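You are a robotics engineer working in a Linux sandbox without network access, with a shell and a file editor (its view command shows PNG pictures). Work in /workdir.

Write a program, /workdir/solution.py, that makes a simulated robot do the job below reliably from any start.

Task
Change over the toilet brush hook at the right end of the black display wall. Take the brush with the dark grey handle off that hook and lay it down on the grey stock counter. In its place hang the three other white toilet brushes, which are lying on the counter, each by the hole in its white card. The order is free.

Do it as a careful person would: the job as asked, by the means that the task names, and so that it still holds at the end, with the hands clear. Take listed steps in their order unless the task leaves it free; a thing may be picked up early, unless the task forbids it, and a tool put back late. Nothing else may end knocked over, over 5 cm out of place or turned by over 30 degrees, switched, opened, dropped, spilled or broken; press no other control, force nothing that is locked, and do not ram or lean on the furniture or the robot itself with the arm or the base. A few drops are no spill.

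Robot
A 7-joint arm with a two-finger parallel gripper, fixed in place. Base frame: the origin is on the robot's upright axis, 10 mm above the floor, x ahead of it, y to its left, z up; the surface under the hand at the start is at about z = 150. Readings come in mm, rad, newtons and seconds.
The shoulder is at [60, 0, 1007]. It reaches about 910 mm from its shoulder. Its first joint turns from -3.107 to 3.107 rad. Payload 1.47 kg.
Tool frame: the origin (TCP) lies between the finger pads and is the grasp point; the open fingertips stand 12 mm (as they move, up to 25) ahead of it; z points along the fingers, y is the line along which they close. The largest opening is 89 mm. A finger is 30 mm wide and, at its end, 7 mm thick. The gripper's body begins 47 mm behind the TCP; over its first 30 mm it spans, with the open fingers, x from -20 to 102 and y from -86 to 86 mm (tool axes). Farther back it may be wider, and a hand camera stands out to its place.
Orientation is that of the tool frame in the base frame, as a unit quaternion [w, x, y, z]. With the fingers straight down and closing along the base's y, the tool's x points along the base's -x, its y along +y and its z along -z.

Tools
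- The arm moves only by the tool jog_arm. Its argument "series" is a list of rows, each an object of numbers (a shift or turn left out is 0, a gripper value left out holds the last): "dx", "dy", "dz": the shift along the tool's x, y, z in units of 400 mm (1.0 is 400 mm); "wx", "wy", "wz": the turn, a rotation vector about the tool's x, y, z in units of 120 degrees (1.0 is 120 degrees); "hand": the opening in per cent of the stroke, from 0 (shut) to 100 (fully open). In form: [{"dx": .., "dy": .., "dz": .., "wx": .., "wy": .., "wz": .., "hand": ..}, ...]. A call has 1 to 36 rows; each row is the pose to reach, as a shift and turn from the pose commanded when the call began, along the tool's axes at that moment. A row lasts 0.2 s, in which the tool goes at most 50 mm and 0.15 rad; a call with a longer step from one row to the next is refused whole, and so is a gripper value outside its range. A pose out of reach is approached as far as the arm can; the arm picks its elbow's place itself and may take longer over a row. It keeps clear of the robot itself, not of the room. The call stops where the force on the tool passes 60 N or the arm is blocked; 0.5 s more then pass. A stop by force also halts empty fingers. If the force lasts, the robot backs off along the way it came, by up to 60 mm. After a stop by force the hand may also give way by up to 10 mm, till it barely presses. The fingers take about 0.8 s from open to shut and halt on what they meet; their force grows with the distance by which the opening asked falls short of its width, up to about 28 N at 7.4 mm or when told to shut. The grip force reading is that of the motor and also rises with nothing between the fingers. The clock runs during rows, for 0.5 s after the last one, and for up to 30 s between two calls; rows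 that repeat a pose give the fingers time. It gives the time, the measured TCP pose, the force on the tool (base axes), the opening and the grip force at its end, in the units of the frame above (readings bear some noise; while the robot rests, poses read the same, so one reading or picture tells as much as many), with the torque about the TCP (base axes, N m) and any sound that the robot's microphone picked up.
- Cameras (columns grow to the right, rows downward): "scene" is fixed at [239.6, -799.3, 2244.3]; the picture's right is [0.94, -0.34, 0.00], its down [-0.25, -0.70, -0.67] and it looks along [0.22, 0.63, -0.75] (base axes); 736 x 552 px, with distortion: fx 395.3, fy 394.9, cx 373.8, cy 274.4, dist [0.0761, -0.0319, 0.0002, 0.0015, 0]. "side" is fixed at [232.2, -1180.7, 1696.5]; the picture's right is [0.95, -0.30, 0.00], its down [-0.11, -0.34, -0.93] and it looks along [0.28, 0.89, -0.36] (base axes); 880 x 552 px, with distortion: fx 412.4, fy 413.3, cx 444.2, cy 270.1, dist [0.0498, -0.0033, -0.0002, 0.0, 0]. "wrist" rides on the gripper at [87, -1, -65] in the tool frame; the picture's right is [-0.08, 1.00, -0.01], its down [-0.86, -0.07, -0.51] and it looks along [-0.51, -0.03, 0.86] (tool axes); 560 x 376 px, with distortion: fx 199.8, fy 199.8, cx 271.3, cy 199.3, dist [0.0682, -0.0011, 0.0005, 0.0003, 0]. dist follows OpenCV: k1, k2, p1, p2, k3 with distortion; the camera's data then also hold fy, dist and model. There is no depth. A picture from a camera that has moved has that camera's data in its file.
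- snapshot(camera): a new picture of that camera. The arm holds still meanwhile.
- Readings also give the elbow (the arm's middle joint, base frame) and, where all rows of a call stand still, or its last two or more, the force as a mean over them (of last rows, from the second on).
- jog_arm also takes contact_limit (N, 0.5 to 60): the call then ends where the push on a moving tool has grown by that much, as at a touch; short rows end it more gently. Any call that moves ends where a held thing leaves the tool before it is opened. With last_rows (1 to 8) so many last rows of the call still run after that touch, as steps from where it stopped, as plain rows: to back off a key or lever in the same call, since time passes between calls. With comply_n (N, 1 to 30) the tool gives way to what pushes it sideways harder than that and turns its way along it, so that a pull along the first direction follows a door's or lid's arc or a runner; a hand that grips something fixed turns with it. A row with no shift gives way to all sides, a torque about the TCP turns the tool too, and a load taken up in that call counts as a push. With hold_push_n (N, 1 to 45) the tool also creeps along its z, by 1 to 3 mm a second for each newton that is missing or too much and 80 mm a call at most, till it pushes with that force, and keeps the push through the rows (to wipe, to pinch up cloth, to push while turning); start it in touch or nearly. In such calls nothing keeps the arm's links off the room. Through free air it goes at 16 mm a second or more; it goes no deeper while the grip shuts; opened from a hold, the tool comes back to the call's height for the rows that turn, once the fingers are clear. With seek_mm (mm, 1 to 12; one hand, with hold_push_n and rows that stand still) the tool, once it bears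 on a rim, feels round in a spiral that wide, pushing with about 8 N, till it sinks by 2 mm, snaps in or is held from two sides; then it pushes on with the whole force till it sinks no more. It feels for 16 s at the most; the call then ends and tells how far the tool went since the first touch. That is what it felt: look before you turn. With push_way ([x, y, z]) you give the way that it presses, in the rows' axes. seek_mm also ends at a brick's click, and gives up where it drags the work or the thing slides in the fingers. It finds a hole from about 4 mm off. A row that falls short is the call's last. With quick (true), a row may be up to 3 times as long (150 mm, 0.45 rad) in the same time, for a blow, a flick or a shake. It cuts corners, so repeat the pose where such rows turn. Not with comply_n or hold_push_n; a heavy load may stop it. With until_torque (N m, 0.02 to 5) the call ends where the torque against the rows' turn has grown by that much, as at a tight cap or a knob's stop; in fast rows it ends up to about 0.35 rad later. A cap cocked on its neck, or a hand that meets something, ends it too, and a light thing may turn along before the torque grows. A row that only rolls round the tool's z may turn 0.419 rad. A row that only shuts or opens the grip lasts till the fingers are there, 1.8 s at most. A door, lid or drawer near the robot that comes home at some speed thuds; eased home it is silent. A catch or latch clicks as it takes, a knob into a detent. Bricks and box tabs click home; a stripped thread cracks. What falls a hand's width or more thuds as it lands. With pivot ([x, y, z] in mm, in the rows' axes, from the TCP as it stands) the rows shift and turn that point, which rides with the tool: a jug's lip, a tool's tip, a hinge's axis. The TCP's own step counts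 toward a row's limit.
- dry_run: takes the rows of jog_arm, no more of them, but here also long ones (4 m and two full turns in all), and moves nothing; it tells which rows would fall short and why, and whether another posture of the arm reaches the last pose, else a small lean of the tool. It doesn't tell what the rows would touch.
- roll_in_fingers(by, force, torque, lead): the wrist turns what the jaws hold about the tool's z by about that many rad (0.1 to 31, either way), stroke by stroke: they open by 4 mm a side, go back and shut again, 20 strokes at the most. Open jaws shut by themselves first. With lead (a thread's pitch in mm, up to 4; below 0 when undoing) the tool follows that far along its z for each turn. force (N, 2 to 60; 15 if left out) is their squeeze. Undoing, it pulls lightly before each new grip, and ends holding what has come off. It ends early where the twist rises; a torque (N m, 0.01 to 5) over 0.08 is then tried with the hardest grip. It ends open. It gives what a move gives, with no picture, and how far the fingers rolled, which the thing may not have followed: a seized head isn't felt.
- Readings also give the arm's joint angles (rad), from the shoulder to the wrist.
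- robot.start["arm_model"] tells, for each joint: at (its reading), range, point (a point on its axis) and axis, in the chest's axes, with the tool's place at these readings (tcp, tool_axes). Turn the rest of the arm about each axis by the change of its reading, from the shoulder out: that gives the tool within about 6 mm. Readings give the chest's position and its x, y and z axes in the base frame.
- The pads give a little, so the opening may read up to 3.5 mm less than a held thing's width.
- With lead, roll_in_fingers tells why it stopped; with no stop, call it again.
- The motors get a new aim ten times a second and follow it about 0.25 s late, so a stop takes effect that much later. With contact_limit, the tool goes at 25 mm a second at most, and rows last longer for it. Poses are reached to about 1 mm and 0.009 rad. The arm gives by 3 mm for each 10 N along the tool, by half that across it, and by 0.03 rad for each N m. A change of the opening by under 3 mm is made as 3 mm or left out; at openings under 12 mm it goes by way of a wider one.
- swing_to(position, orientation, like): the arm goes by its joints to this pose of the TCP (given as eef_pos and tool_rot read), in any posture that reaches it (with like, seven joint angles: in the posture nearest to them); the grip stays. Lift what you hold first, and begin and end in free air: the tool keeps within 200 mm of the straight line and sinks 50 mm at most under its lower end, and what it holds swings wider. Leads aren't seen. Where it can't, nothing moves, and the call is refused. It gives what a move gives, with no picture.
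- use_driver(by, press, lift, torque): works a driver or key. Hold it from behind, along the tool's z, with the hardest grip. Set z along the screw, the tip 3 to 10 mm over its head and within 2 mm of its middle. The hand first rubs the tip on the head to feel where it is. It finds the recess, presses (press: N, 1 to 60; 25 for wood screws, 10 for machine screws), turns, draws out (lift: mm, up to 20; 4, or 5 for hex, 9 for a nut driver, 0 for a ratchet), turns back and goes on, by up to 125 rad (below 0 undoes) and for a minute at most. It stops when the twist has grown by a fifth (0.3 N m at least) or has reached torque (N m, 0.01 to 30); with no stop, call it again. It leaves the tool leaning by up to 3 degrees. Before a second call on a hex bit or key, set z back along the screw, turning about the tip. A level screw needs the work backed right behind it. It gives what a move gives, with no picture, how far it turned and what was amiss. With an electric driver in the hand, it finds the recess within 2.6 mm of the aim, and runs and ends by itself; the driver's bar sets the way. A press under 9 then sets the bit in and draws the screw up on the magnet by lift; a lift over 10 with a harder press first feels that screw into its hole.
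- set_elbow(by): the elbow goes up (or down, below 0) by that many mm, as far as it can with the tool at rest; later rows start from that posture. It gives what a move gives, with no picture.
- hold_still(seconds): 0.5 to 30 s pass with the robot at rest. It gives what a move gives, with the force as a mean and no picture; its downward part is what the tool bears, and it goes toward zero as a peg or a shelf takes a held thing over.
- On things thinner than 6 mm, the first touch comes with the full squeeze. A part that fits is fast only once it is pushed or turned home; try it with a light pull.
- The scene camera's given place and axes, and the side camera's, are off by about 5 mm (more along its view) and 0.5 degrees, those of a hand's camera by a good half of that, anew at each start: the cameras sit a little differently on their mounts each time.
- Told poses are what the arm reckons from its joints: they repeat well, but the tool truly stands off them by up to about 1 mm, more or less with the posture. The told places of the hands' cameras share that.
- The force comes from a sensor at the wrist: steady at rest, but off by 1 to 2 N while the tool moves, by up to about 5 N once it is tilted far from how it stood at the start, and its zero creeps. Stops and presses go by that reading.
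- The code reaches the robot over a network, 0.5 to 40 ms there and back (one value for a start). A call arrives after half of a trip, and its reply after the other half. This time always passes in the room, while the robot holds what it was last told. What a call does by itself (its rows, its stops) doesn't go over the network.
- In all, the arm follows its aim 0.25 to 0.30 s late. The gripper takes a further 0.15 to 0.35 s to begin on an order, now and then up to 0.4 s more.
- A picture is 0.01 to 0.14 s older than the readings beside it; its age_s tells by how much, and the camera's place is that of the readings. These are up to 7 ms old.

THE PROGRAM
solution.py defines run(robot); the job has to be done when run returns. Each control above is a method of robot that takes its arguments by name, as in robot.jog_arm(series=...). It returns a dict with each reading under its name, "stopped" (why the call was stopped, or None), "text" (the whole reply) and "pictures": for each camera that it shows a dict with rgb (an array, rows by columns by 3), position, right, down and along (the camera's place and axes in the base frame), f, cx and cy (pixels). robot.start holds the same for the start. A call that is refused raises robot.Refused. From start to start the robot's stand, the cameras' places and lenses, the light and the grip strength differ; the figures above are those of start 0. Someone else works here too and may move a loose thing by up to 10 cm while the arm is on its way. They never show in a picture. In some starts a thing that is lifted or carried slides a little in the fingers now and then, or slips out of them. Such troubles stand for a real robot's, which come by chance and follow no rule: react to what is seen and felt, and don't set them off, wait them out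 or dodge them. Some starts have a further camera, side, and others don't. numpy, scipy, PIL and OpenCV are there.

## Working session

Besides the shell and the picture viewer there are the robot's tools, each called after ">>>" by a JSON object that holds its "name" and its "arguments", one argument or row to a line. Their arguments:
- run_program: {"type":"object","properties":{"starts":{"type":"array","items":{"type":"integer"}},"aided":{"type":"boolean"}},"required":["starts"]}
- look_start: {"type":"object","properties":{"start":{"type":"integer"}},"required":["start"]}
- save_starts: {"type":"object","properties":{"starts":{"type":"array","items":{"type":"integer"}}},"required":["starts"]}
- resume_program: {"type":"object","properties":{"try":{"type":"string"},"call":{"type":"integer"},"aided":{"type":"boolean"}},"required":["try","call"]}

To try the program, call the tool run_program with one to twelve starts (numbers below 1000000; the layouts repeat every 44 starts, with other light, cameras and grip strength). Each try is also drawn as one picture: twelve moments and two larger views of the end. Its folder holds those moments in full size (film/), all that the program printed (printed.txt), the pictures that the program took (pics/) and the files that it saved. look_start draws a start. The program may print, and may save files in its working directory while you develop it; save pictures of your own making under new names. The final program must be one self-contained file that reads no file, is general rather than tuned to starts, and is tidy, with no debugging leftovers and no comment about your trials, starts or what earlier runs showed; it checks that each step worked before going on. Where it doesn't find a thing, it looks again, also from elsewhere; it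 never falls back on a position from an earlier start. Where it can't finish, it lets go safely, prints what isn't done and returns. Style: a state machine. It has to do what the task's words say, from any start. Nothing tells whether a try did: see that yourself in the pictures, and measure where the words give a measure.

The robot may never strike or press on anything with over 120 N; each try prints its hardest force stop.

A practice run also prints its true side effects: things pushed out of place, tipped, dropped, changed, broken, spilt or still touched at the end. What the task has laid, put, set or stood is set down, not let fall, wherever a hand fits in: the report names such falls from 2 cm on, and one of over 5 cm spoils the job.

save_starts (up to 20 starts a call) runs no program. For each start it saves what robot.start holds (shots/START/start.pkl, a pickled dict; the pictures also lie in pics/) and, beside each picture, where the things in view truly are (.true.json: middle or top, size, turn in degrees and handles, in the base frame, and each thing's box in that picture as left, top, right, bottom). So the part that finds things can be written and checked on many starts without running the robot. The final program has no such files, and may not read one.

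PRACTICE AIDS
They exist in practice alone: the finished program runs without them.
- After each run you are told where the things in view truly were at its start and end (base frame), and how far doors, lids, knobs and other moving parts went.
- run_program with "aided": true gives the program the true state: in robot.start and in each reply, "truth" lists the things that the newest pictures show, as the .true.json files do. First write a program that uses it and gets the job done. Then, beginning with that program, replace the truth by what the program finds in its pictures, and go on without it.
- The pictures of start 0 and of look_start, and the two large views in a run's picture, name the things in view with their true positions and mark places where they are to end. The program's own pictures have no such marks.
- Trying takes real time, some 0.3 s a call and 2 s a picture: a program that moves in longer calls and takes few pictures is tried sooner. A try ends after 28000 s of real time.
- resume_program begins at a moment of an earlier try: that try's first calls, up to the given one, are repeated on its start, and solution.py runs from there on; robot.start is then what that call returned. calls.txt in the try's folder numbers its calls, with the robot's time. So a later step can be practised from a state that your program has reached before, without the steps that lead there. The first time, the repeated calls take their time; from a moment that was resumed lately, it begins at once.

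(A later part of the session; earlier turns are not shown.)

View /workdir/v/a.png

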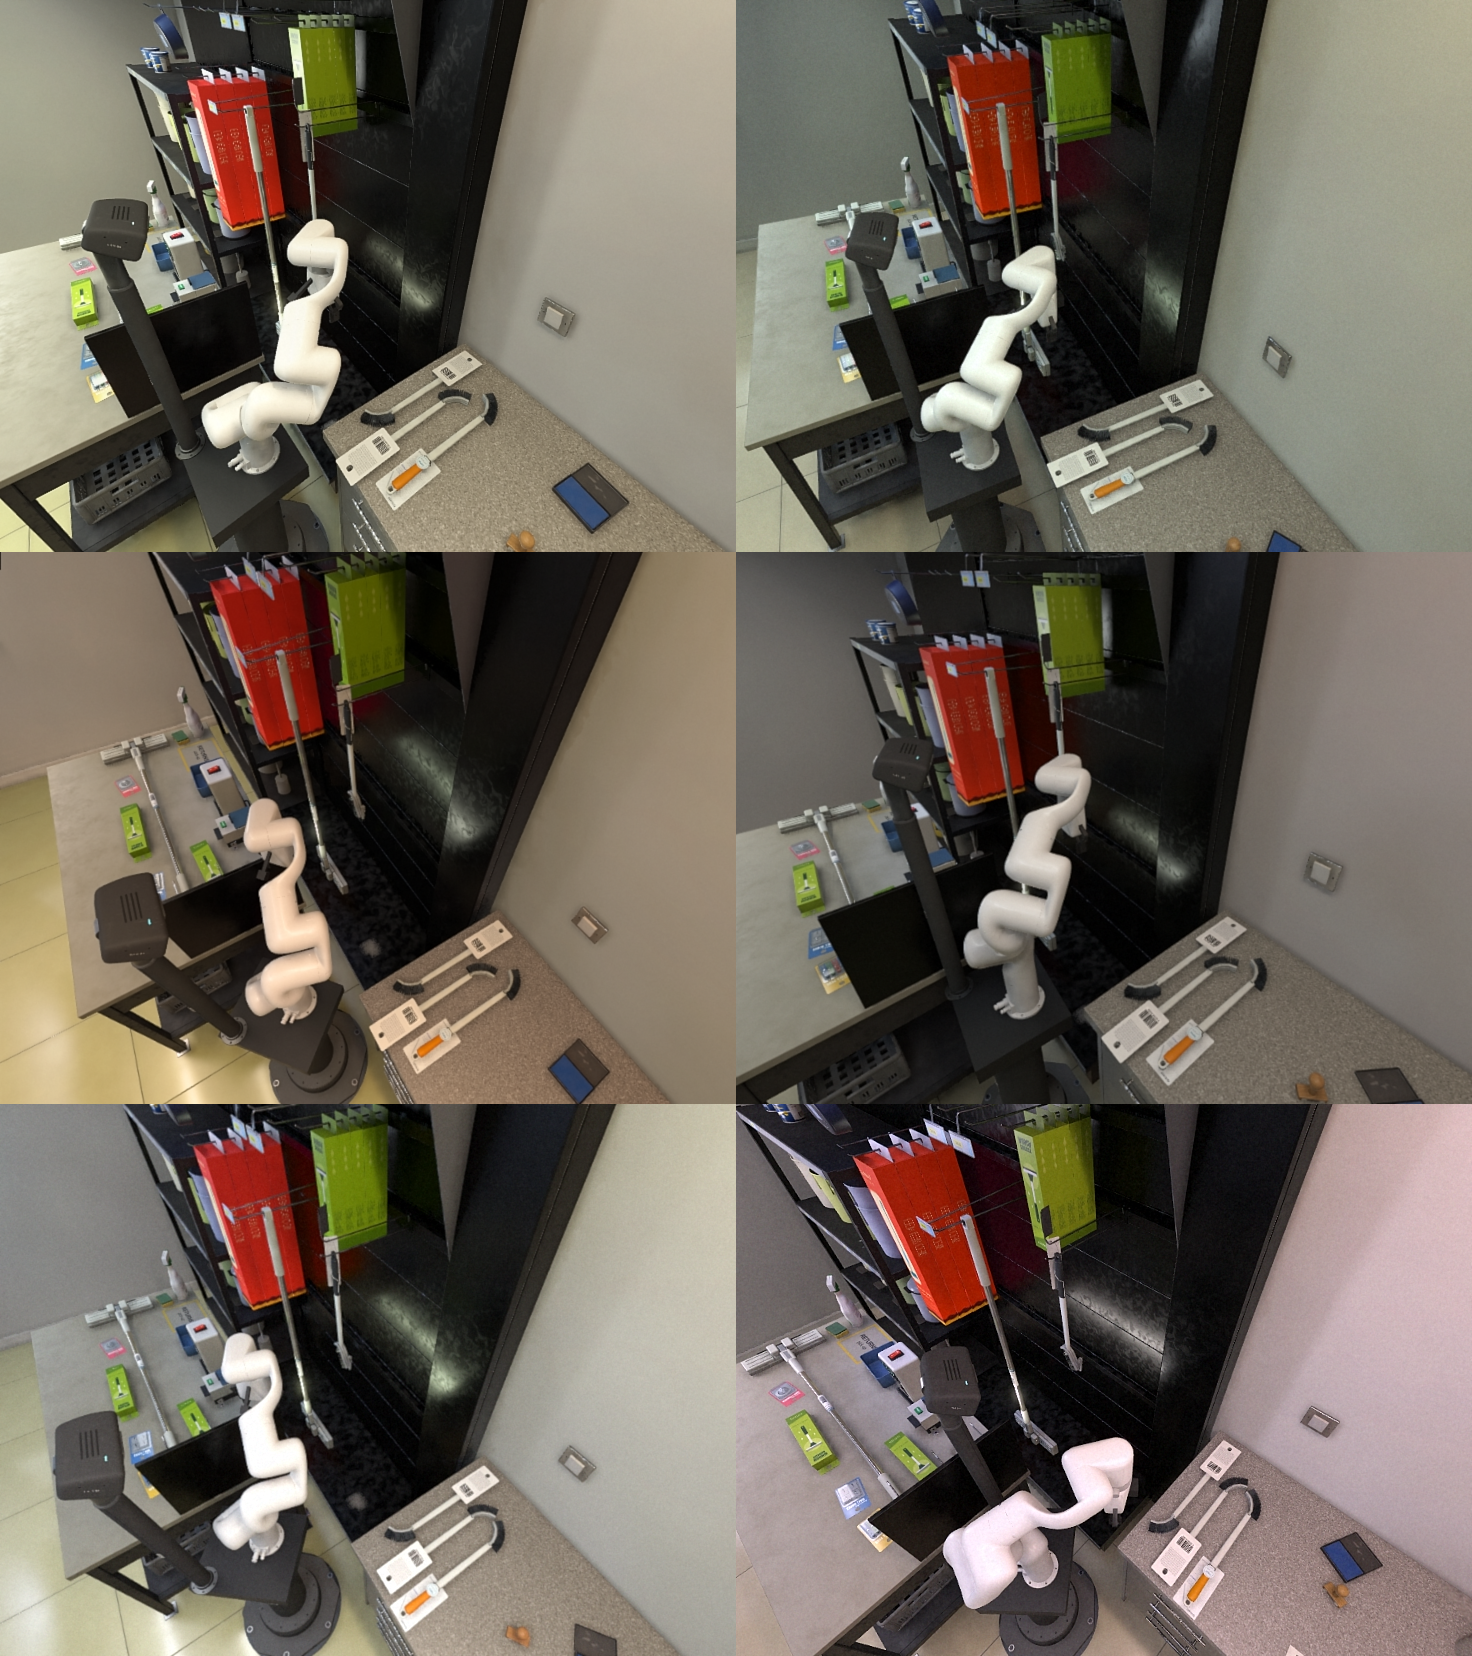

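```bash
cd /workdir; cat > stats.py <<'E'
import pickle,json,numpy as np,glob
for i in range(60):
    s=pickle.load(open(f'shots/{i}/start.pkl','rb'))
    th={}
    for f in glob.glob(f'shots/{i}/pics/*.true.json'):
        for o in json.load(open(f))['things']:
            th[(o['name'],tuple(o.get('centre',o.get('top'))))]=o
    th=list(th.values())
    h=[o for o in th if o['name']=='brush hook'][0]
    a=np.radians(h['yaw']+90); R=np.array([[np.cos(a),-np.sin(a),0],[np.sin(a),np.cos(a),0],[0,0,1]])
    f=lambda p:np.round(R.T@(np.array(p)-h['top'])).astype(int).tolist()
    print(i,'side' in s['pictures'],h['yaw']+90,'sh',f([60,0,1007]),'tcp',f(s['eef_pos'])[:2],' '.join(f"{o['name'][:3]}{f(o.get('centre',o.get('top')))}{(o['yaw']-h['yaw']+90)%360-90:.0f}/{o['size'][-1]:.0f}".replace(' ','') for o in sorted(th,key=lambda o:o['name']) if o is not h and o['name'][:3]!='sto'))
E
python3 stats.py
```

```text
0 True -4.0 sh [-564, -230, -643] tcp [-205, -127] bro[-171,-631,-739]0/467 ora[-112,-724,-737]180/467 ora[-45,-552,-738]180/467 rim[-109,-17,-203]0/485
1 True -3.0 sh [-545, -338, -645] tcp [-278, -345] bro[-170,-632,-738]0/467 ora[-110,-724,-736]180/467 ora[-44,-553,-737]180/467 rim[-109,-17,-203]0/485
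2 True 2.0 sh [-558, -332, -660] tcp [-291, -344] bro[-169,-632,-739]0/467 ora[-108,-724,-737]180/467 ora[-43,-553,-738]180/467 rim[-109,-17,-203]0/485
3 True -40.0 sh [-564, -338, -651] tcp [-429, -107] bro[-168,-633,-739]1/467 ora[-107,-725,-737]180/467 ora[-42,-554,-738]180/467 rim[-109,-17,-203]0/485
4 True 6.0 sh [-462, -229, -657] tcp [-201, -175] bro[-179,-631,-738]0/467 ora[-119,-723,-736]180/467 ora[-51,-553,-737]179/467 rim[-109,-17,-203]0/485
5 True -49.0 sh [-620, -231, -643] tcp [-446, -29] bro[-134,-644,-738]0/467 ora[-152,-733,-737]180/467 ora[-50,-553,-738]180/467 rim[-109,-16,-203]0/485
6 True 49.0 sh [-586, -296, -652] tcp [-381, -467] bro[-129,-645,-738]0/467 ora[-147,-735,-736]180/467 ora[-45,-553,-738]180/467 rim[-109,-16,-203]0/485
7 True -6.0 sh [-565, -283, -655] tcp [-218, -144] bro[-176,-631,-738]0/467 ora[-116,-722,-736]180/467 ora[-50,-552,-737]180/467 rim[-109,-15,-203]0/485
8 True 3.0 sh [-551, -363, -658] tcp [-284, -360] bro[-167,-633,-738]1/467 ora[-106,-724,-736]180/467 ora[-41,-554,-738]180/467 rim[-109,-17,-203]0/485
9 True -48.0 sh [-531, -261, -644] tcp [-364, -52] bro[-169,-634,-738]1/467 ora[-108,-725,-736]180/467 ora[-42,-554,-738]180/467 rim[-109,-16,-203]0/485
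10 True -7.0 sh [-493, -213, -660] tcp [-232, -155] bro[-172,-632,-738]0/467 ora[-112,-723,-736]180/467 ora[-45,-553,-738]180/467 rim[-109,-16,-203]0/485
11 True -5.0 sh [-526, -224, -656] tcp [-163, -131] bro[-177,-632,-738]0/467 ora[-117,-723,-737]180/467 ora[-49,-553,-738]180/467 rim[-109,-17,-203]0/485
12 True -50.0 sh [-579, -292, -650] tcp [-428, -71] bro[-176,-631,-739]0/467 ora[-116,-723,-737]180/467 ora[-48,-552,-738]180/467 rim[-109,-17,-204]0/485
13 True -47.0 sh [-523, -262, -658] tcp [-357, -53] bro[-177,-631,-738]0/467 ora[-117,-724,-736]180/467 ora[-49,-553,-737]179/467 rim[-108,-17,-203]0/485
14 True -42.0 sh [-539, -227, -648] tcp [-358, -30] bro[-168,-633,-738]1/467 ora[-107,-724,-736]180/467 ora[-42,-553,-738]180/467 rim[-108,-18,-203]0/485
15 True -38.0 sh [-524, -256, -658] tcp [-354, -51] bro[-174,-631,-738]0/467 ora[-114,-723,-736]180/467 ora[-48,-553,-737]180/467 rim[-109,-17,-203]0/485
16 True -5.0 sh [-635, -229, -644] tcp [-279, -117] bro[-178,-631,-738]0/467 ora[-117,-723,-736]180/467 ora[-50,-552,-737]179/467 rim[-109,-16,-203]0/485
17 True -44.0 sh [-519, -252, -648] tcp [-347, -47] bro[-170,-633,-739]0/467 ora[-110,-724,-737]180/467 ora[-43,-553,-738]180/467 rim[-109,-17,-203]0/485
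18 True -42.0 sh [-606, -285, -645] tcp [-449, -69] bro[-129,-645,-738]0/467 ora[-146,-734,-736]180/467 ora[-45,-553,-738]180/467 rim[-109,-17,-203]0/485
19 True -40.0 sh [-578, -233, -655] tcp [-402, -33] bro[-174,-631,-738]0/467 ora[-114,-723,-736]180/467 ora[-48,-553,-737]180/467 rim[-109,-16,-203]0/485
20 True 2.0 sh [-568, -312, -650] tcp [-302, -335] bro[-134,-644,-738]0/467 ora[-152,-733,-736]180/467 ora[-49,-553,-738]180/467 rim[-110,-16,-203]0/485
21 True -3.0 sh [-454, -254, -660] tcp [-95, -153] bro[-173,-632,-739]0/467 ora[-113,-724,-737]180/467 ora[-47,-553,-738]180/467 rim[-108,-17,-204]0/485
22 True -38.0 sh [-614, -233, -660] tcp [-438, -32] bro[-179,-631,-738]0/467 ora[-119,-723,-736]180/467 ora[-51,-552,-738]180/467 rim[-109,-17,-203]0/485
23 True 2.0 sh [-561, -248, -644] tcp [-306, -169] bro[-174,-631,-738]0/467 ora[-114,-723,-736]180/467 ora[-47,-554,-737]180/467 rim[-109,-17,-203]0/485
24 True -3.0 sh [-500, -211, -657] tcp [-134, -134] bro[-177,-631,-738]0/467 ora[-118,-723,-736]180/467 ora[-50,-553,-738]179/467 rim[-109,-16,-203]0/485
25 True -5.0 sh [-544, -320, -661] tcp [-171, -342] bro[-136,-643,-738]0/467 ora[-155,-732,-736]179/467 ora[-51,-553,-737]179/467 rim[-109,-15,-203]0/485
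26 True -49.0 sh [-620, -260, -657] tcp [-457, -48] bro[-177,-630,-738]0/467 ora[-117,-723,-737]180/467 ora[-49,-552,-738]180/467 rim[-109,-16,-203]0/485
27 True -46.0 sh [-615, -292, -646] tcp [-464, -72] bro[-171,-632,-738]0/467 ora[-110,-723,-737]180/467 ora[-45,-553,-738]180/467 rim[-109,-16,-203]0/485
28 True 0.0 sh [-545, -341, -654] tcp [-278, -347] bro[-172,-632,-739]0/467 ora[-112,-724,-737]180/467 ora[-45,-553,-738]180/467 rim[-109,-16,-203]0/485
29 True -45.0 sh [-607, -262, -657] tcp [-444, -51] bro[-170,-633,-739]0/467 ora[-110,-725,-737]180/467 ora[-45,-554,-738]180/467 rim[-108,-18,-203]0/485
30 True -39.0 sh [-571, -300, -648] tcp [-421, -80] bro[-174,-632,-739]0/467 ora[-114,-724,-737]180/467 ora[-47,-553,-738]180/467 rim[-109,-16,-204]0/485
31 True 40.0 sh [-590, -317, -651] tcp [-374, -475] bro[-182,-615,-738]0/467 ora[-147,-715,-736]180/467 ora[-45,-553,-738]180/467 rim[-109,-17,-203]0/485
32 True -48.0 sh [-612, -225, -644] tcp [-436, -24] bro[-172,-632,-739]0/467 ora[-112,-724,-737]180/467 ora[-45,-553,-738]180/467 rim[-110,-16,-204]0/485
33 True -6.0 sh [-576, -301, -646] tcp [-330, -195] bro[-125,-646,-738]1/467 ora[-142,-736,-736]180/467 ora[-41,-553,-738]180/467 rim[-109,-17,-203]0/485
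34 True -7.0 sh [-555, -323, -661] tcp [-315, -206] bro[-169,-633,-738]0/467 ora[-108,-725,-736]180/467 ora[-43,-553,-737]180/467 rim[-109,-17,-203]0/485
35 True -47.0 sh [-597, -256, -647] tcp [-432, -46] bro[-175,-631,-738]0/467 ora[-116,-724,-736]180/467 ora[-48,-553,-738]180/467 rim[-108,-17,-203]0/485
36 True -41.0 sh [-589, -249, -654] tcp [-419, -44] bro[-173,-632,-738]0/467 ora[-114,-723,-736]180/467 ora[-47,-552,-738]180/467 rim[-109,-16,-203]0/485
37 True 2.0 sh [-493, -295, -655] tcp [-228, -332] bro[-136,-644,-738]0/467 ora[-155,-733,-736]179/467 ora[-51,-553,-738]179/467 rim[-110,-14,-203]0/485
38 True 5.0 sh [-468, -245, -646] tcp [-209, -180] bro[-172,-632,-739]0/467 ora[-112,-724,-737]180/467 ora[-45,-553,-738]180/467 rim[-109,-17,-204]0/485
39 True 0.0 sh [-542, -231, -654] tcp [-181, -134] bro[-176,-632,-738]0/467 ora[-116,-724,-736]180/467 ora[-49,-553,-738]180/467 rim[-110,-17,-203]0/485
40 True -7.0 sh [-522, -263, -650] tcp [-169, -139] bro[-178,-615,-738]1/467 ora[-143,-715,-737]180/467 ora[-42,-553,-738]180/467 rim[-110,-17,-203]0/485
41 True 3.0 sh [-593, -292, -643] tcp [-328, -324] bro[-172,-632,-738]0/467 ora[-112,-724,-736]180/467 ora[-46,-553,-738]180/467 rim[-109,-17,-203]0/485
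42 True 1.0 sh [-556, -234, -654] tcp [-299, -163] bro[-134,-645,-739]0/467 ora[-152,-733,-737]180/467 ora[-49,-553,-738]180/467 rim[-108,-16,-204]0/485
43 True 1.0 sh [-561, -260, -648] tcp [-192, -326] bro[-177,-631,-739]0/467 ora[-118,-723,-737]180/467 ora[-50,-553,-738]179/467 rim[-109,-16,-203]0/485
44 True -4.0 sh [-564, -230, -643] tcp [-205, -126] bro[-171,-631,-739]0/467 ora[-112,-724,-737]180/467 ora[-46,-553,-738]180/467 rim[-109,-17,-203]0/485
45 True -3.0 sh [-545, -338, -645] tcp [-278, -344] bro[-170,-632,-738]0/467 ora[-110,-724,-736]180/467 ora[-44,-553,-737]180/467 rim[-109,-17,-203]0/485
46 True 2.0 sh [-558, -332, -660] tcp [-291, -343] bro[-169,-632,-739]0/467 ora[-108,-724,-737]180/467 ora[-43,-553,-738]180/467 rim[-109,-17,-203]0/485
47 True -40.0 sh [-564, -338, -651] tcp [-429, -107] bro[-168,-633,-739]1/467 ora[-107,-725,-737]180/467 ora[-42,-554,-738]180/467 rim[-109,-17,-203]0/485
48 True 6.0 sh [-462, -229, -657] tcp [-201, -175] bro[-179,-631,-738]0/467 ora[-119,-723,-736]180/467 ora[-51,-553,-737]179/467 rim[-109,-17,-203]0/485
49 True -49.0 sh [-620, -231, -643] tcp [-445, -28] bro[-134,-644,-738]0/467 ora[-152,-733,-737]180/467 ora[-50,-553,-738]180/467 rim[-109,-16,-203]0/485
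50 True 49.0 sh [-586, -296, -652] tcp [-381, -467] bro[-129,-645,-738]0/467 ora[-147,-735,-736]180/467 ora[-45,-553,-738]180/467 rim[-109,-16,-203]0/485
51 True -6.0 sh [-565, -283, -655] tcp [-218, -144] bro[-176,-631,-738]0/467 ora[-116,-722,-736]180/467 ora[-50,-552,-737]180/467 rim[-109,-15,-203]0/485
52 True 3.0 sh [-551, -363, -658] tcp [-284, -360] bro[-167,-633,-738]1/467 ora[-106,-724,-736]180/467 ora[-41,-554,-738]180/467 rim[-109,-17,-203]0/485
53 True -48.0 sh [-531, -261, -644] tcp [-364, -52] bro[-168,-633,-738]0/467 ora[-108,-725,-736]180/467 ora[-42,-554,-738]180/467 rim[-109,-18,-203]0/485
54 True -7.0 sh [-493, -213, -660] tcp [-232, -155] bro[-172,-632,-738]0/467 ora[-112,-723,-736]180/467 ora[-46,-553,-738]180/467 rim[-109,-16,-203]0/485
55 True -5.0 sh [-526, -224, -656] tcp [-163, -131] bro[-177,-632,-738]0/467 ora[-117,-723,-737]180/467 ora[-50,-553,-738]180/467 rim[-109,-17,-203]0/485
56 True -50.0 sh [-579, -292, -650] tcp [-429, -71] bro[-176,-631,-739]0/467 ora[-116,-723,-737]180/467 ora[-48,-552,-738]180/467 rim[-109,-17,-204]0/485
57 True -47.0 sh [-523, -262, -658] tcp [-357, -52] bro[-177,-631,-738]0/467 ora[-117,-724,-736]180/467 ora[-49,-553,-737]179/467 rim[-108,-17,-203]0/485
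58 True -42.0 sh [-539, -227, -648] tcp [-357, -31] bro[-168,-633,-738]1/467 ora[-107,-724,-736]180/467 ora[-42,-553,-738]180/467 rim[-108,-18,-203]0/485
59 True -38.0 sh [-524, -256, -658] tcp [-353, -51] bro[-174,-631,-738]0/467 ora[-114,-723,-736]180/467 ora[-48,-553,-737]180/467 rim[-109,-17,-203]0/485
```

```bash
cd /workdir; cat > crop.py <<'E'
import pickle,json,cv2,numpy as np
ims=[]
for i,c in [(0,'side'),(2,'side'),(3,'side'),(11,'side'),(18,'side'),(19,'side')]:
    s=pickle.load(open(f'shots/{i}/start.pkl','rb'))
    t=json.load(open(f'shots/{i}/pics/000_{c}.true.json'))['things']
    b=[o for o in t if o['name']=='rim brush'][0]['box']
    im=s['pictures'][c]['rgb'][:,:,::-1]
    x=(b[0]+b[2])//2;y=b[1]
    cr=im[max(0,y-50):max(0,y-50)+200,x-60:x+60]
    cr=(255*(cr/255.)**0.6).astype(np.uint8)
    ims.append(cv2.resize(cr,None,fx=4,fy=4,interpolation=cv2.INTER_CUBIC))
cv2.imwrite('v/a.png',np.vstack([np.hstack(ims[:3]),np.hstack(ims[3:])]))
E
python3 crop.py
```

```text
(no output)
```

View /workdir/v/a.png

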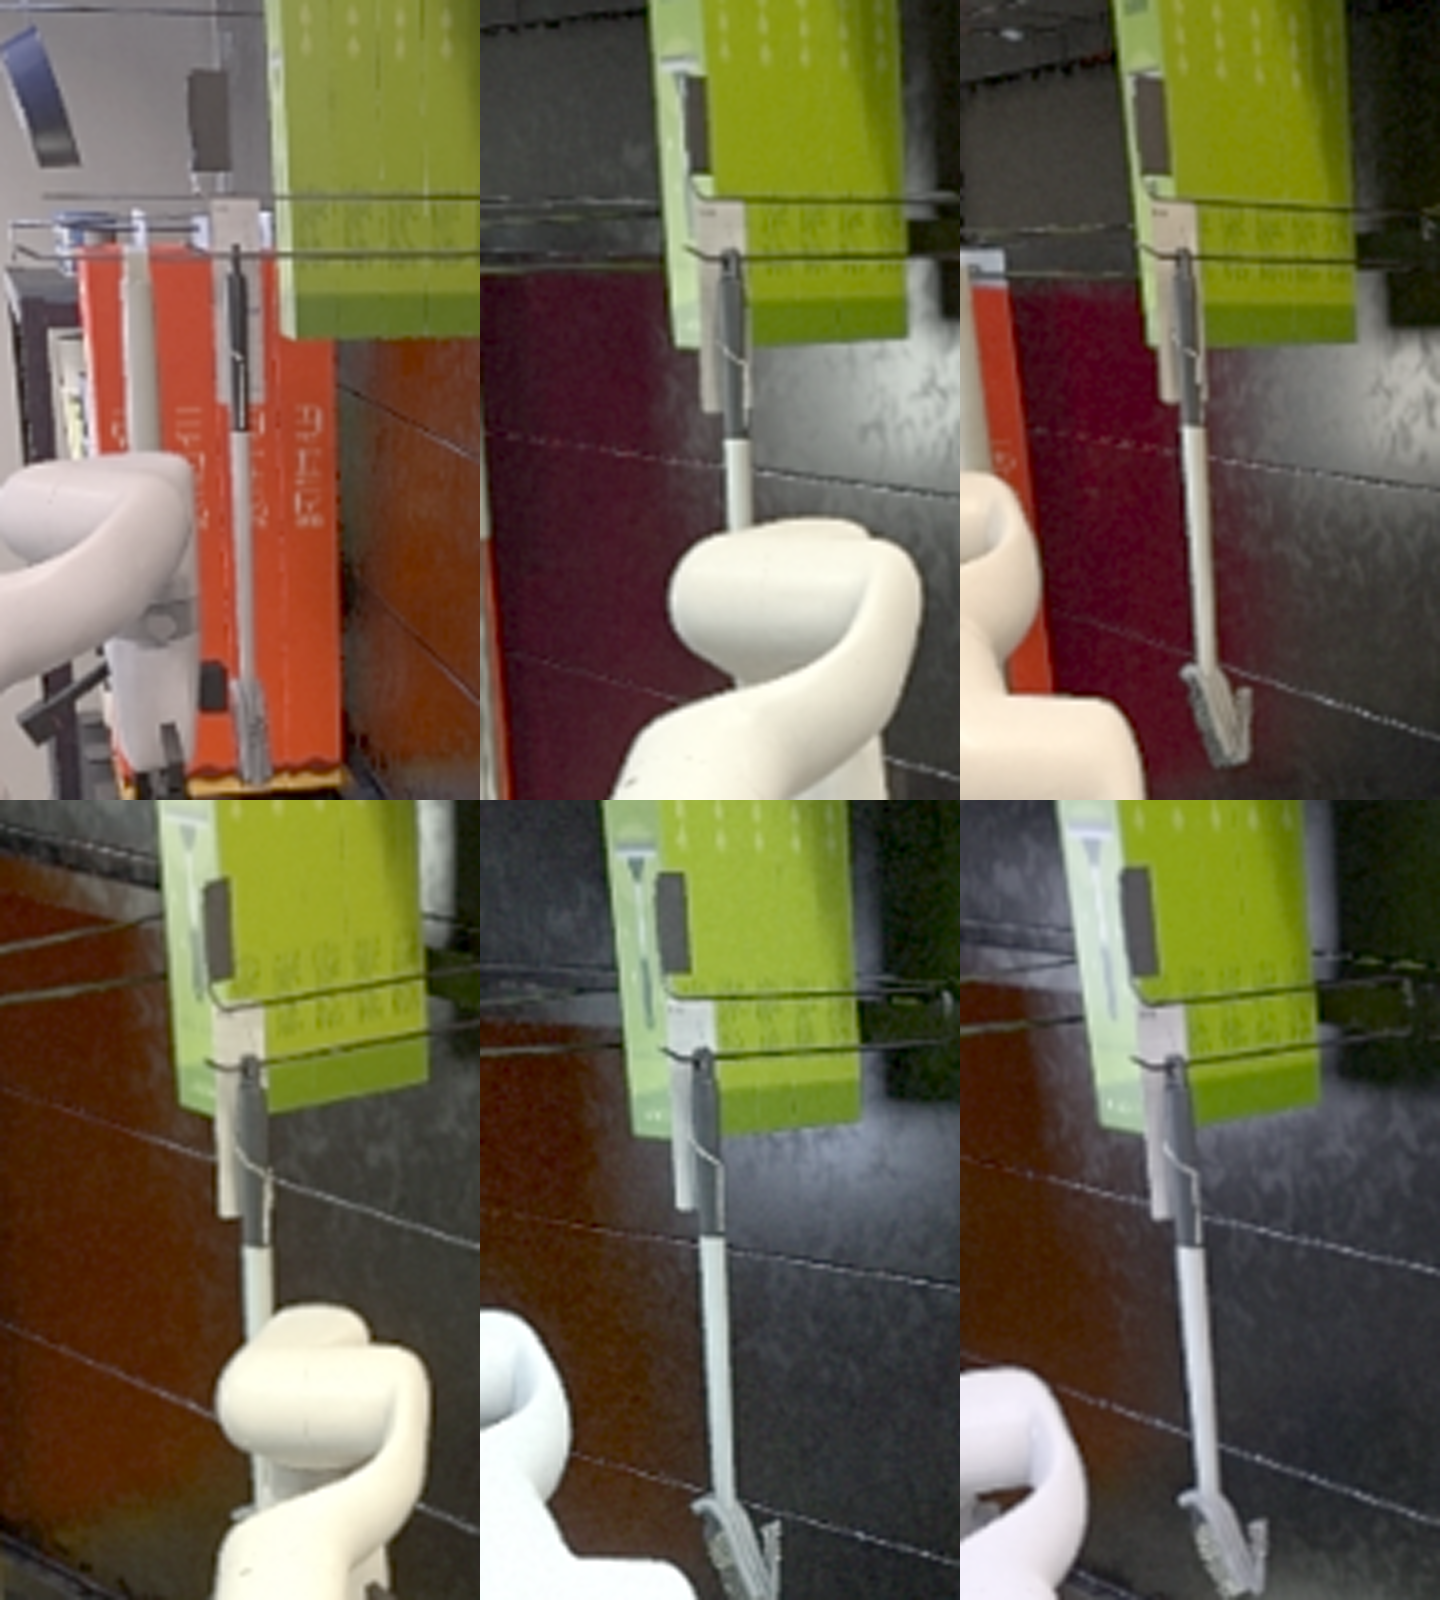

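>>> {"name": "look_start", "arguments": {
  "start": 3
}}

```text
time: 0.0
eef_pos: [311.5, 89.9, 1229.6]
tool_rot: [0.0, 0.001, 1.0, 0.001]
force: [0.0, 0.0, 0.0]
ft_torque: [0.0, 0.0, 0.0]
grip_width: 88.8
gripper_force: 0.0
joint angles: [0.922, -0.583, -0.307, 1.749, -0.178, 1.948, -2.545]
elbow: [-0.1, -104.9, 1279.1]
chest position: [0.1, -0.0, 1007.0]
chest axes: [[1.0, 0.0, 0.0], [0.0, 1.0, 0.0], [0.0, 0.0, 1.0]]
pictures: runs/004_start3/pics/000_scene.png, runs/004_start3/pics/000_wrist.png, runs/004_start3/pics/000_side.png
```

View /workdir/runs/004_start3/pics/000_side.png

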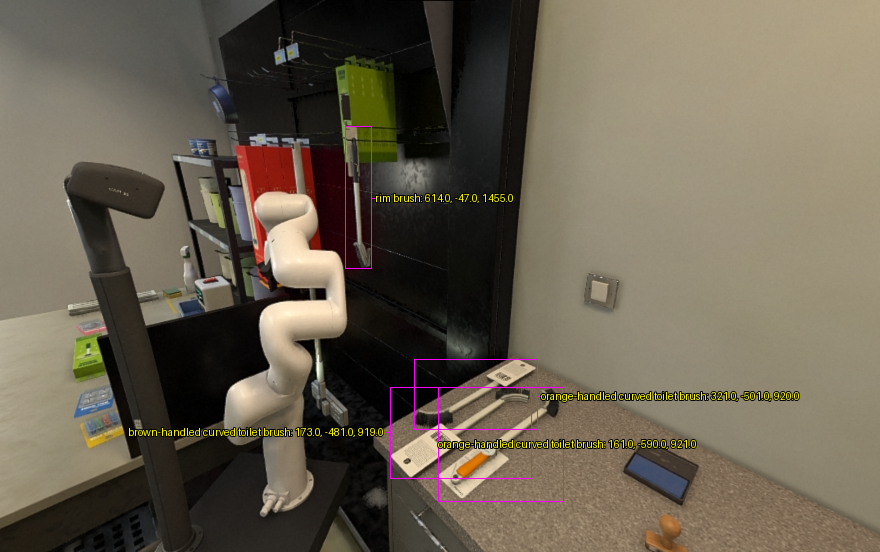

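View /workdir/runs/004_start3/pics/000_wrist.png

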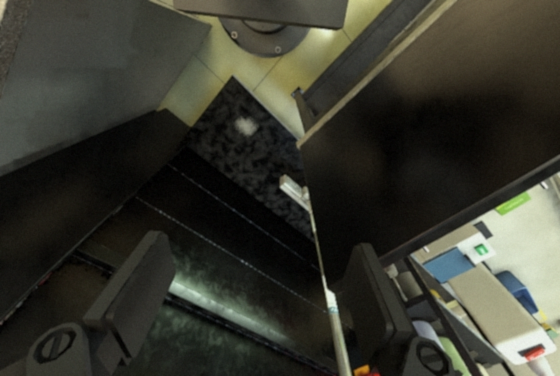

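```bash
cd /workdir; cat > base.py <<'E'
import math, pickle
import numpy as np
import cv2
from scipy.spatial.transform import Rotation as Rot

def rz(a):
    c,s=math.cos(a),math.sin(a); return np.array([[c,-s,0],[s,c,0],[0,0,1.]])
def ry(a):
    c,s=math.cos(a),math.sin(a); return np.array([[c,0,s],[0,1.,0],[-s,0,c]])
def rx(a):
    c,s=math.cos(a),math.sin(a); return np.array([[1.,0,0],[0,c,-s],[0,s,c]])
def q2R(q): return Rot.from_quat([q[1],q[2],q[3],q[0]]).as_matrix()
def R2q(R):
    q=Rot.from_matrix(R).as_quat(); return [float(q[3]),float(q[0]),float(q[1]),float(q[2])]
rad=math.radians
class Kin:
    def __init__(s,start):
        m=start['arm_model']; s.at=np.array(m['at']); s.rng=np.array(m['range'])
        s.o=np.array(start['chest position'])
        s.pt=np.array(m['point'])+s.o; s.ax=np.array(m['axis']); s.ax/=np.linalg.norm(s.ax,axis=1)[:,None]
        s.tcp=np.array(m['tcp'])+s.o; s.R0=Rot.from_matrix(np.array(m['tool_axes']).T).as_matrix()
    def fk(s,q):
        R=np.eye(3); t=np.zeros(3); P=[];A=[]
        Rs=Rot.from_rotvec(s.ax*(np.array(q)-s.at)[:,None]).as_matrix()
        for i in range(7):
            P.append(R@s.pt[i]+t); A.append(R@s.ax[i])
            t=t+R@(s.pt[i]-Rs[i]@s.pt[i]); R=R@Rs[i]
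        return R@s.tcp+t,R@s.R0,np.array(P),np.array(A)
    def ik(s,p,R,q0,n=60):
        q=np.array(q0,float)
        for _ in range(n):
            t,Rt,P,A=s.fk(q)
            e=np.r_[(p-t)/300,Rot.from_matrix(R@Rt.T).as_rotvec()]
            if np.linalg.norm(e)<1e-4: return q
            J=np.vstack([np.cross(A,t-P).T/300,A.T])
            d=J.T@np.linalg.solve(J@J.T+1e-3*np.eye(6),e)
            q=np.clip(q+d*min(1,0.4/np.abs(d).max()),s.rng[:,0],s.rng[:,1])
        return None
class Arm:
    def __init__(s,robot):
        s.r=robot; s.last=robot.start; s.p=np.array(s.last['eef_pos']); s.R=q2R(s.last['tool_rot']); s.n=0
    def rows(s,p,R,step=40,turn=0.12):
        d=s.R.T@(np.array(p)-s.p); w=Rot.from_matrix(s.R.T@R).as_rotvec()
        n=max(1,math.ceil(np.linalg.norm(d)/step),math.ceil(np.linalg.norm(w)/turn))
        n=min(n,36)
        return [dict(zip(('dx','dy','dz','wx','wy','wz'),map(float,np.r_[d*k/n/400,w*k/n/rad(120)]))) for k in range(1,n+1)]
    def go(s,p,R=None,step=40,turn=0.12,hand=None,**kw):
        R=s.R if R is None else R
        rows=s.rows(p,R,step,turn)
        if hand is not None:
            for r in rows: r['hand']=hand
        o=s.r.jog_arm(series=rows,**kw); s.last=o
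        s.p=np.array(p,float); s.R=R
        e=np.array(o['eef_pos'])-p; er=Rot.from_matrix(R.T@q2R(o['tool_rot'])).as_rotvec()
        print('go',np.round(p),'err',e.round(1),er.round(3),'q',o['joint angles'],'F',o['force'],'T',o['ft_torque'],'w',o['grip_width'],o['stopped'],list(o['pictures']))
        if o['stopped'] or np.linalg.norm(e)>8:
            print(o['text']); s.p=np.array(o['eef_pos']); s.R=q2R(o['tool_rot'])
        return o
    def grip(s,h):
        o=s.r.jog_arm(series=[{'hand':h}]+[{}]*2); s.last=o
        print('grip',h,o['grip_width'],o['gripper_force'],o['force'],o['eef_pos']); return o
    def snap(s,name,cam='wrist'):
        o=s.r.snapshot(camera=cam)
        o['pose']=(s.last['eef_pos'],s.last['tool_rot'])
        pickle.dump(o,open(f'{name}.pkl','wb')); return o
E
cat > ex1.py <<'E'
def run(robot):
    a=Arm(robot)
    tr=robot.start['truth']; print(tr)
    th=tr['things'] if isinstance(tr,dict) else tr
    h=[o for o in th if o['name']=='brush hook'][0]
    H=rz(rad(h['yaw']+90)); O=np.array(h['top'])
    W=lambda *v:O+H@np.array(v,float)
    down=lambda yaw:H@rz(rad(yaw))@np.diag([1.,-1,-1])
    o=a.go(W(-250,-350,-420),down(180)); print(o['text']); print(o.keys())
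    a.go(W(-150,-630,-450),down(180)); o=a.snap('c0'); print(o['text'],o.keys())
    a.go(W(-260,-680,-620),down(180)); a.snap('c1')
    a.go(W(-60,-640,-620),down(180)); a.snap('c2')
    a.go(W(-150,-630,-500),down(90)); a.snap('c3')
    a.go(W(-100,-630,-500),down(0)); a.snap('c4')
    a.go(W(-200,-350,-380),down(0))
    up=lambda pitch,yaw:H@rz(rad(yaw))@ry(rad(-90-pitch))@np.diag([1.,-1,-1])
    a.go(W(-200,-300,-200),up(0,20)); a.snap('h0')
    a.go(W(-230,-120,-120),up(25,35)); a.snap('h1'); a.snap('s1','side')
    a.go(W(-250,0,-120),up(25,0)); a.snap('h2'); a.snap('s2','side')
    a.go(W(-200,0,-70),up(20,0)); a.snap('h3')
    a.go(W(-220,0,-170),up(0,0)); a.snap('h4'); a.snap('s4','side')
    print(robot.dry_run(series=a.rows(W(0,0,-170),up(0,0)))['text'])
E
cat base.py ex1.py > solution.py
```

```text
(no output)
```

>>> {"name": "run_program", "arguments": {
  "starts": [0],
  "aided": true
}}

```text
start 0: the program ran to its end; ended at 23 s after 26 calls; force stops 0; side effects: none; picture: runs/005_start0/film.png
truly, at the start (base frame, mm): rim brush middle [529.0, 181.0, 1447.0], turned -94.0 degrees; orange-handled curved toilet brush middle [477.0, -524.0, 913.0], turned 86.0 degrees; brush hook top [639.0, 190.0, 1650.0], turned -94.0 degrees; orange-handled curved toilet brush middle [556.0, -358.0, 912.0], turned 86.0 degrees; brown-handled curved toilet brush middle [424.0, -428.0, 911.0], turned -94.0 degrees
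truly, at the end (base frame, mm): rim brush middle [529.0, 181.0, 1447.0], turned -94.0 degrees; orange-handled curved toilet brush middle [477.0, -524.0, 913.0], turned 86.0 degrees; brush hook top [639.0, 190.0, 1650.0], turned -94.0 degrees; orange-handled curved toilet brush middle [556.0, -358.0, 912.0], turned 86.0 degrees; brown-handled curved toilet brush middle [424.0, -428.0, 911.0], turned -94.0 degrees; brush ticket holder middle [514.0, 206.0, 1744.0], turned to 0.0 degrees (shut 0.0, open 80.0); boxed squeegee middle [622.0, 345.0, 1745.0], turned -94.0 degrees; boxed squeegee middle [662.0, 345.0, 1745.0], turned -94.0 degrees; boxed squeegee middle [703.0, 343.0, 1745.0], turned -94.0 degrees; mop ticket holder middle [389.0, 593.0, 1648.0], turned to 0.0 degrees (shut 0.0, open 120.0); boxed squeegee middle [744.0, 340.0, 1745.0], turned -94.0 degrees
truly, parts that move: light switch rocker turns from -7 (shut) to 7 (open) degrees: 7 at the start, 7 to 7 on the way, 7 at the end; brush ticket holder turns from 0 (shut) to 80 (open) degrees: 0 at the start, 0 to 0 on the way, 0 at the end; mop ticket holder turns from 0 (shut) to 120 (open) degrees: 0 at the start, 0 to 0 on the way, 0 at the end; squeegee ticket holder turns from 0 (shut) to 120 (open) degrees: 0 at the start, 0 to 0 on the way, 0 at the end; second squeegee ticket holder turns from 0 (shut) to 120 (open) degrees: 0 at the start, 0 to 0 on the way, 0 at the end
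0.1, 1007.1]
chest axes: [[1.0, 0.0, 0.0], [0.0, 1.0, 0.0], [0.0, 0.0, 1.0]]
go [ 445. -428. 1150.] err [-0.3  0.5 -0.3] [-0.001  0.007  0.002] q [1.906, -1.127, -0.853, 0.728, -1.789, 2.37, -1.929] F [0.3, 0.1, 0.3] T [0.0, 0.04, 0.01] w 88.8 None []
go [ 495. -431. 1150.] err [-22.5   2.5  -1.1] [-0.002  0.01  -0.673] q [2.147, -1.011, -0.967, 0.354, -1.929, 2.29, -1.201] F [0.3, 0.0, 0.2] T [0.01, 0.04, -0.01] w 88.8 None []
time: 11.2
eef_pos: [472.8, -429.0, 1148.9]
tool_rot: [0.001, 0.955, 0.297, 0.005]
force: [0.3, 0.0, 0.2]
ft_torque: [0.01, 0.04, -0.01]
grip_width: 88.8
gripper_force: 0.0
joint angles: [2.147, -1.011, -0.967, 0.354, -1.929, 2.29, -1.201]
elbow: [223.2, -171.0, 1188.0]
out of reach, approached as far as the arm can: row 9 (row 9: the arm is stretched; short by 4.0 mm and 0.105 rad)
joints allow a turn about the tool's z of: [4.363, -1.745]
chest position: [-0.1, 0.1, 1007.1]
chest axes: [[1.0, 0.0, 0.0], [0.0, 1.0, 0.0], [0.0, 0.0, 1.0]]
go [ 415. -145. 1270.] err [-3.5 -0.4 -1.4] [-0.008  0.006 -0.004] q [2.014, -0.993, -0.583, 1.108, -1.227, 2.623, 0.56] F [0.6, -0.3, -0.5] T [0.02, 0.08, 0.0] w 88.8 None []
go [ 419.  -95. 1450.] err [-5.1  1.1 -1.4] [ 0.003 -0.    -0.001] q [2.04, -1.651, -0.061, 2.068, -1.772, 1.593, 0.417] F [-0.9, -0.5, 1.5] T [-0.07, 0.11, -0.05] w 88.8 None []
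go [ 401.   86. 1530.] err [-6.8  1.1 -1.9] [ 0.006  0.003 -0.001] q [2.368, -1.602, -0.246, 2.168, -2.187, 1.154, 0.67] F [-0.5, -0.5, 1.7] T [-0.17, 0.12, -0.1] w 88.8 None []
go [ 390.  207. 1530.] err [-6.8  0.2 -2. ] [ 0.006  0.007 -0.   ] q [2.339, -0.988, -0.504, 2.11, -2.564, 1.733, 1.086] F [-1.2, -0.8, 2.2] T [-0.07, 0.28, 0.03] w 88.8 None []
go [ 439.  204. 1580.] err [-7.2  0.8 -2.1] [ 0.011  0.001 -0.001] q [2.433, -0.901, -0.564, 1.806, -2.517, 1.62, 0.981] F [-1.4, -0.4, 1.7] T [-0.04, 0.22, 0.0] w 88.8 None []
go [ 420.  205. 1480.] err [-7.7  1.4 -2.2] [ 0.005  0.009 -0.003] q [2.478, -0.929, -0.483, 1.93, -2.232, 1.974, 1.049] F [-1.5, -0.1, 1.7] T [-0.02, 0.17, 0.0] w 88.8 None []
time: 23.3
eef_pos: [411.8, 206.7, 1477.8]
tool_rot: [0.024, 0.704, -0.022, 0.71]
force: [-1.5, -0.1, 1.7]
ft_torque: [-0.02, 0.17, 0.0]
grip_width: 88.8
gripper_force: 0.0
joint angles: [2.478, -0.929, -0.483, 1.93, -2.232, 1.974, 1.049]
elbow: [237.9, -108.0, 1220.1]
joints allow a turn about the tool's z of: [2.443, -4.189]
chest position: [-0.1, 0.2, 1007.1]
chest axes: [[1.0, 0.0, 0.0], [0.0, 1.0, -0.0001], [0.0, 0.0001, 1.0]]
every row is in reach
```

```bash
cd /workdir; ls runs/005_start0 runs/005_start0/*/; head -c 5000 runs/005_start0/printed.txt | cut -c1-400; cat > mont.py <<'E'
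import sys,pickle,cv2,numpy as np
# usage: mont.py dir scale cols gamma names...
d=sys.argv[1]; sc=float(sys.argv[2]); cols=int(sys.argv[3]); g=float(sys.argv[4]); ims=[]
for n in sys.argv[5:]:
    if n.endswith('.png') or n.endswith('.jpg'): im=cv2.imread(f'{d}/{n}')
    else:
        o=pickle.load(open(f'{d}/{n}.pkl','rb')); im=list(o['pictures'].values())[0]['rgb'][:,:,::-1]
    im=(255*(im/255.)**g).astype(np.uint8)
    im=cv2.resize(im,None,fx=sc,fy=sc,interpolation=cv2.INTER_CUBIC if sc>=1 else cv2.INTER_AREA)
    if ims and im.shape!=ims[0].shape: im=cv2.resize(im,ims[0].shape[1::-1])
    cv2.putText(im,n[-24:],(5,15),0,0.5,(0,255,255),1); ims.append(im)
while len(ims)%cols: ims.append(ims[0]*0)
cv2.imwrite('v/a.png',np.vstack([np.hstack(ims[i:i+cols]) for i in range(0,len(ims),cols)]))
E
python3 mont.py runs/005_start0 1.4 2 0.8 c0 c1 c2 c3
```

```text
runs/005_start0:
c0.pkl
c1.pkl
c2.pkl
c3.pkl
c4.pkl
calls.txt
film
film.png
h0.pkl
h1.pkl
h2.pkl
h3.pkl
h4.pkl
pics
printed.txt
s1.pkl
s2.pkl
s4.pkl
solution.py

runs/005_start0/film/:
00_0s.png
01_0s.png
02_5s.png
03_5s.png
04_11s.png
05_11s.png
06_17s.png
07_17s.png
08_23s.png
09_23s.png
10_23s.png
11_23s.png

runs/005_start0/pics/:
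000_scene.json
000_scene.png
000_side.json
000_side.png
000_wrist.json
000_wrist.png
003_wrist.json
003_wrist.png
005_wrist.json
005_wrist.png
008_wrist.json
008_wrist.png
010_wrist.json
010_wrist.png
013_wrist.json
013_wrist.png
017_wrist.json
017_wrist.png
019_wrist.json
019_wrist.png
020_side.json
020_side.png
022_wrist.json
022_wrist.png
023_side.json
023_side.png
025_wrist.json
025_wrist.png
028_wrist.json
028_wrist.png
029_side.json
029_side.png
[{'name': 'rim brush', 'centre': [529.0, 181.0, 1447.0], 'size': [90.0, 37.0, 485.0], 'yaw': -94.0, 'tilt': 1, 'foot_top_z': [1203.0, 1690.0]}, {'name': 'orange-handled curved toilet brush', 'centre': [477.0, -524.0, 913.0], 'size': [90.0, 28.0, 467.0], 'yaw': 86.0, 'tilt': 90, 'foot_top_z': [898.0, 928.0]}, {'name': 'brush hook', 'top': [639.0, 190.0, 1650.0], 'size': [5.0, 305.0], 'yaw': -94.0},
go [ 365. -142. 1230.] err [-0.3 -0.3 -0.1] [ 0.002 -0.     0.004] q [1.464, -0.948, -0.707, 1.503, -0.777, 2.286, -2.639] F [0.2, 0.0, 0.1] T [0.02, 0.04, 0.0] w 88.8 None []
time: 1.9
eef_pos: [364.9, -142.0, 1229.9]
tool_rot: [0.0, 0.037, 0.999, -0.001]
force: [0.2, 0.0, 0.1]
ft_torque: [0.02, 0.04, 0.0]
grip_width: 88.8
gripper_force: 0.0
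joint angles: [1.464, -0.948, -0.707, 1.503, -0.777, 2.286, -2.639]
elbow: [71.0, -216.8, 1210.0]
joints allow a turn about the tool's z of: [6.283, -0.698]
chest position: [-0.1, 0.1, 1007.1]
chest axes: [[1.0, -0.0001, 0.0], [0.0001, 1.0, 0.0], [0.0, 0.0, 1.0]]
dict_keys(['stopped', 'text', 'time', 'eef_pos', 'tool_rot', 'force', 'ft_torque', 'grip_width', 'gripper_force', 'joint angles', 'elbow', "joints allow a turn about the tool's z of", 'chest position', 'chest axes', 'truth', 'pictures'])
go [ 445. -428. 1200.] err [-34.1 121.   12.3] [-0.006  0.     0.002] q [1.827, -1.134, -0.637, 1.07, -1.522, 2.573, -3.061] F [0.0, -0.6, 0.3] T [0.08, 0.0, -0.01] w 88.8 None []
time: 3.7
eef_pos: [411.3, -307.0, 1212.3]
tool_rot: [0.0, 0.036, 0.999, 0.003]
force: [0.0, -0.6, 0.3]
ft_torque: [0.08, 0.0, -0.01]
grip_width: 88.8
gripper_force: 0.1
joint angles: [1.827, -1.134, -0.637, 1.07, -1.522, 2.573, -3.061]
elbow: [153.1, -231.9, 1169.0]
out of reach, approached as far as the arm can: row 5 (row 5: joint 7 at its end (1 is at the shoulder); short by 14.0 mm and 0.0 rad)
joints allow a turn about the tool's z of: [6.109, 0.0]
chest position: [-0.1, 0.1, 1007.1]
chest axes: [[1.0, 0.0, 0.0], [0.0, 1.0, 0.0], [0.0, 0.0, 1.0]]
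taken dict_keys(['stopped', 'text', 'taken', 'truth', 'pictures', 'pose'])
go [ 332. -470. 1030.] err [ 70.7 147.7 163.3] [-0.008  0.006  0.006] q [1.773, -1.197, -0.634, 1.147, -1.513, 2.562, -3.06] F [0.0, 0.2, -0.5] T [-0.03, -0.01, -0.04] w 88.8 None []
time: 4.5
eef_pos: [402.9, -322.5, 1193.3]
tool_rot: [-0.003, 0.038, 0.999, 0.004]
force: [0.0, 0.2, -0.5]
ft_torque: [-0.03, -0.01, -0.04]
grip_width: 88.8
gripper_force: 0.0
joint angles: [1.773, -1.197, -0.634, 1.147, -1.513, 2.562, -3.06]
elbow: [142.1, -246.1, 1153.1]
out of reach, approached as far as the arm can: row 1 (row 1: joint 7 at its end (1 is at the shoulder); short by 11.0 mm and 0.0 rad)
joints allow a turn about the tool's z of: [6.283, 0.0]
chest position: [-0.1, 0.1, 1007.1]
chest axes: [[1.0, 0.0, 0.0], [0.0, 1.0, 0.0], [0.0, 0.0, 1.0]]
go [ 535. -444. 1030.] err [-128.6  118.1  157.6] [-0.01   0.006  0.008] q [1.772, -1.208, -0.644, 1.152, -1.518, 2.552, -3.067] F [0.1, 0.1, -0.1] T [0.01, 0.04, 0.0] w 88.8 None []
time: 5.2
eef_pos: [405.9, -326.2, 1187.6]
tool_rot: [-0.003, 0.039, 0.999, 0.005]
force: [0.1, 0.1, -0.1]
ft_torque: [0.01, 0.04, 0.0]
grip_width: 88.8
gripper_force: 0.1
joint angles: [1.772, -1.208, -0.644, 1.152, -1.518, 2.552, -3.067]
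elbow: [143.1, -248.0, 1150.0]
out of reach, approached as far as the arm can: row 1 (row 1: joint 7 at its end (1 is at the shoulder); short by 28.0 mm and 0.0 rad)
joints allow a turn about the tool's z of: [6.109, 0.0]
chest position: [-0.1, 0.1, 1007.1]
chest axes: [[1.0, 0.0, 0.0], [0.0, 1.0, 0.0], [0.0, 0.0, 1.0]]
go [ 445. -428. 1150.] err [-0.3  0.5 -0.3] [-0.001  0.007  0.002] q [1.906, -1.127, -0.853, 0.728, -1.789, 2.37, -1.929] F [0.3, 0.1, 0.3] T [0.0, 0.04, 0.01] w 88.8 None []
go [ 495. -431. 1150.] err [-22.5   2.5  -1.1] [-0.002  0.01  -0.673] q [2.147, -1.011, -0.967, 0.354, -1.929, 2.29, -1.201] F [0.3, 0.0, 0.2] T [0.01, 0.04, -0.01] w 88.8 None []
time: 11.2
eef_pos: [472.8, -429.0, 1148.9]
tool_rot: [0.001, 0.955, 0.297, 0.005]
force: [0.3, 0.0, 0.2]
ft_torque: [0.01, 0.04, -0.01]
grip_width: 88.8
gripper_force: 0.0
joint angles: [2.147, -1.011, -0.967, 0.354, -1.929, 2.29, -1.201]
elbow: [223.2, -171.0, 1188.0]
out of reach, approached as far as the arm can: row 9 (row 9: the arm is stretched; short by 4.0 mm and 0.105 rad)
joints allow a turn about the tool's z of: [4.363, -1.745]
chest position: [-0.1, 0.1, 1007.1]
chest axes: [[1.0, 0.0, 0.0], [0.0, 1.0, 0.0], [0.0, 0.0, 1.0]]
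go [ 415. -145. 1270.] err [-3.5 -0.4 -1.4] [-0.008  0.006 -0.004] q [2.014, -0.993, -0.583, 1.108, -1.227, 2.623, 0.56] F [0.6, -0.3, -0.5] T [0.02, 0.08, 0.0] w 88.8 None []
go [ 419.  -95. 1450.] err [-5.1  1.1
```

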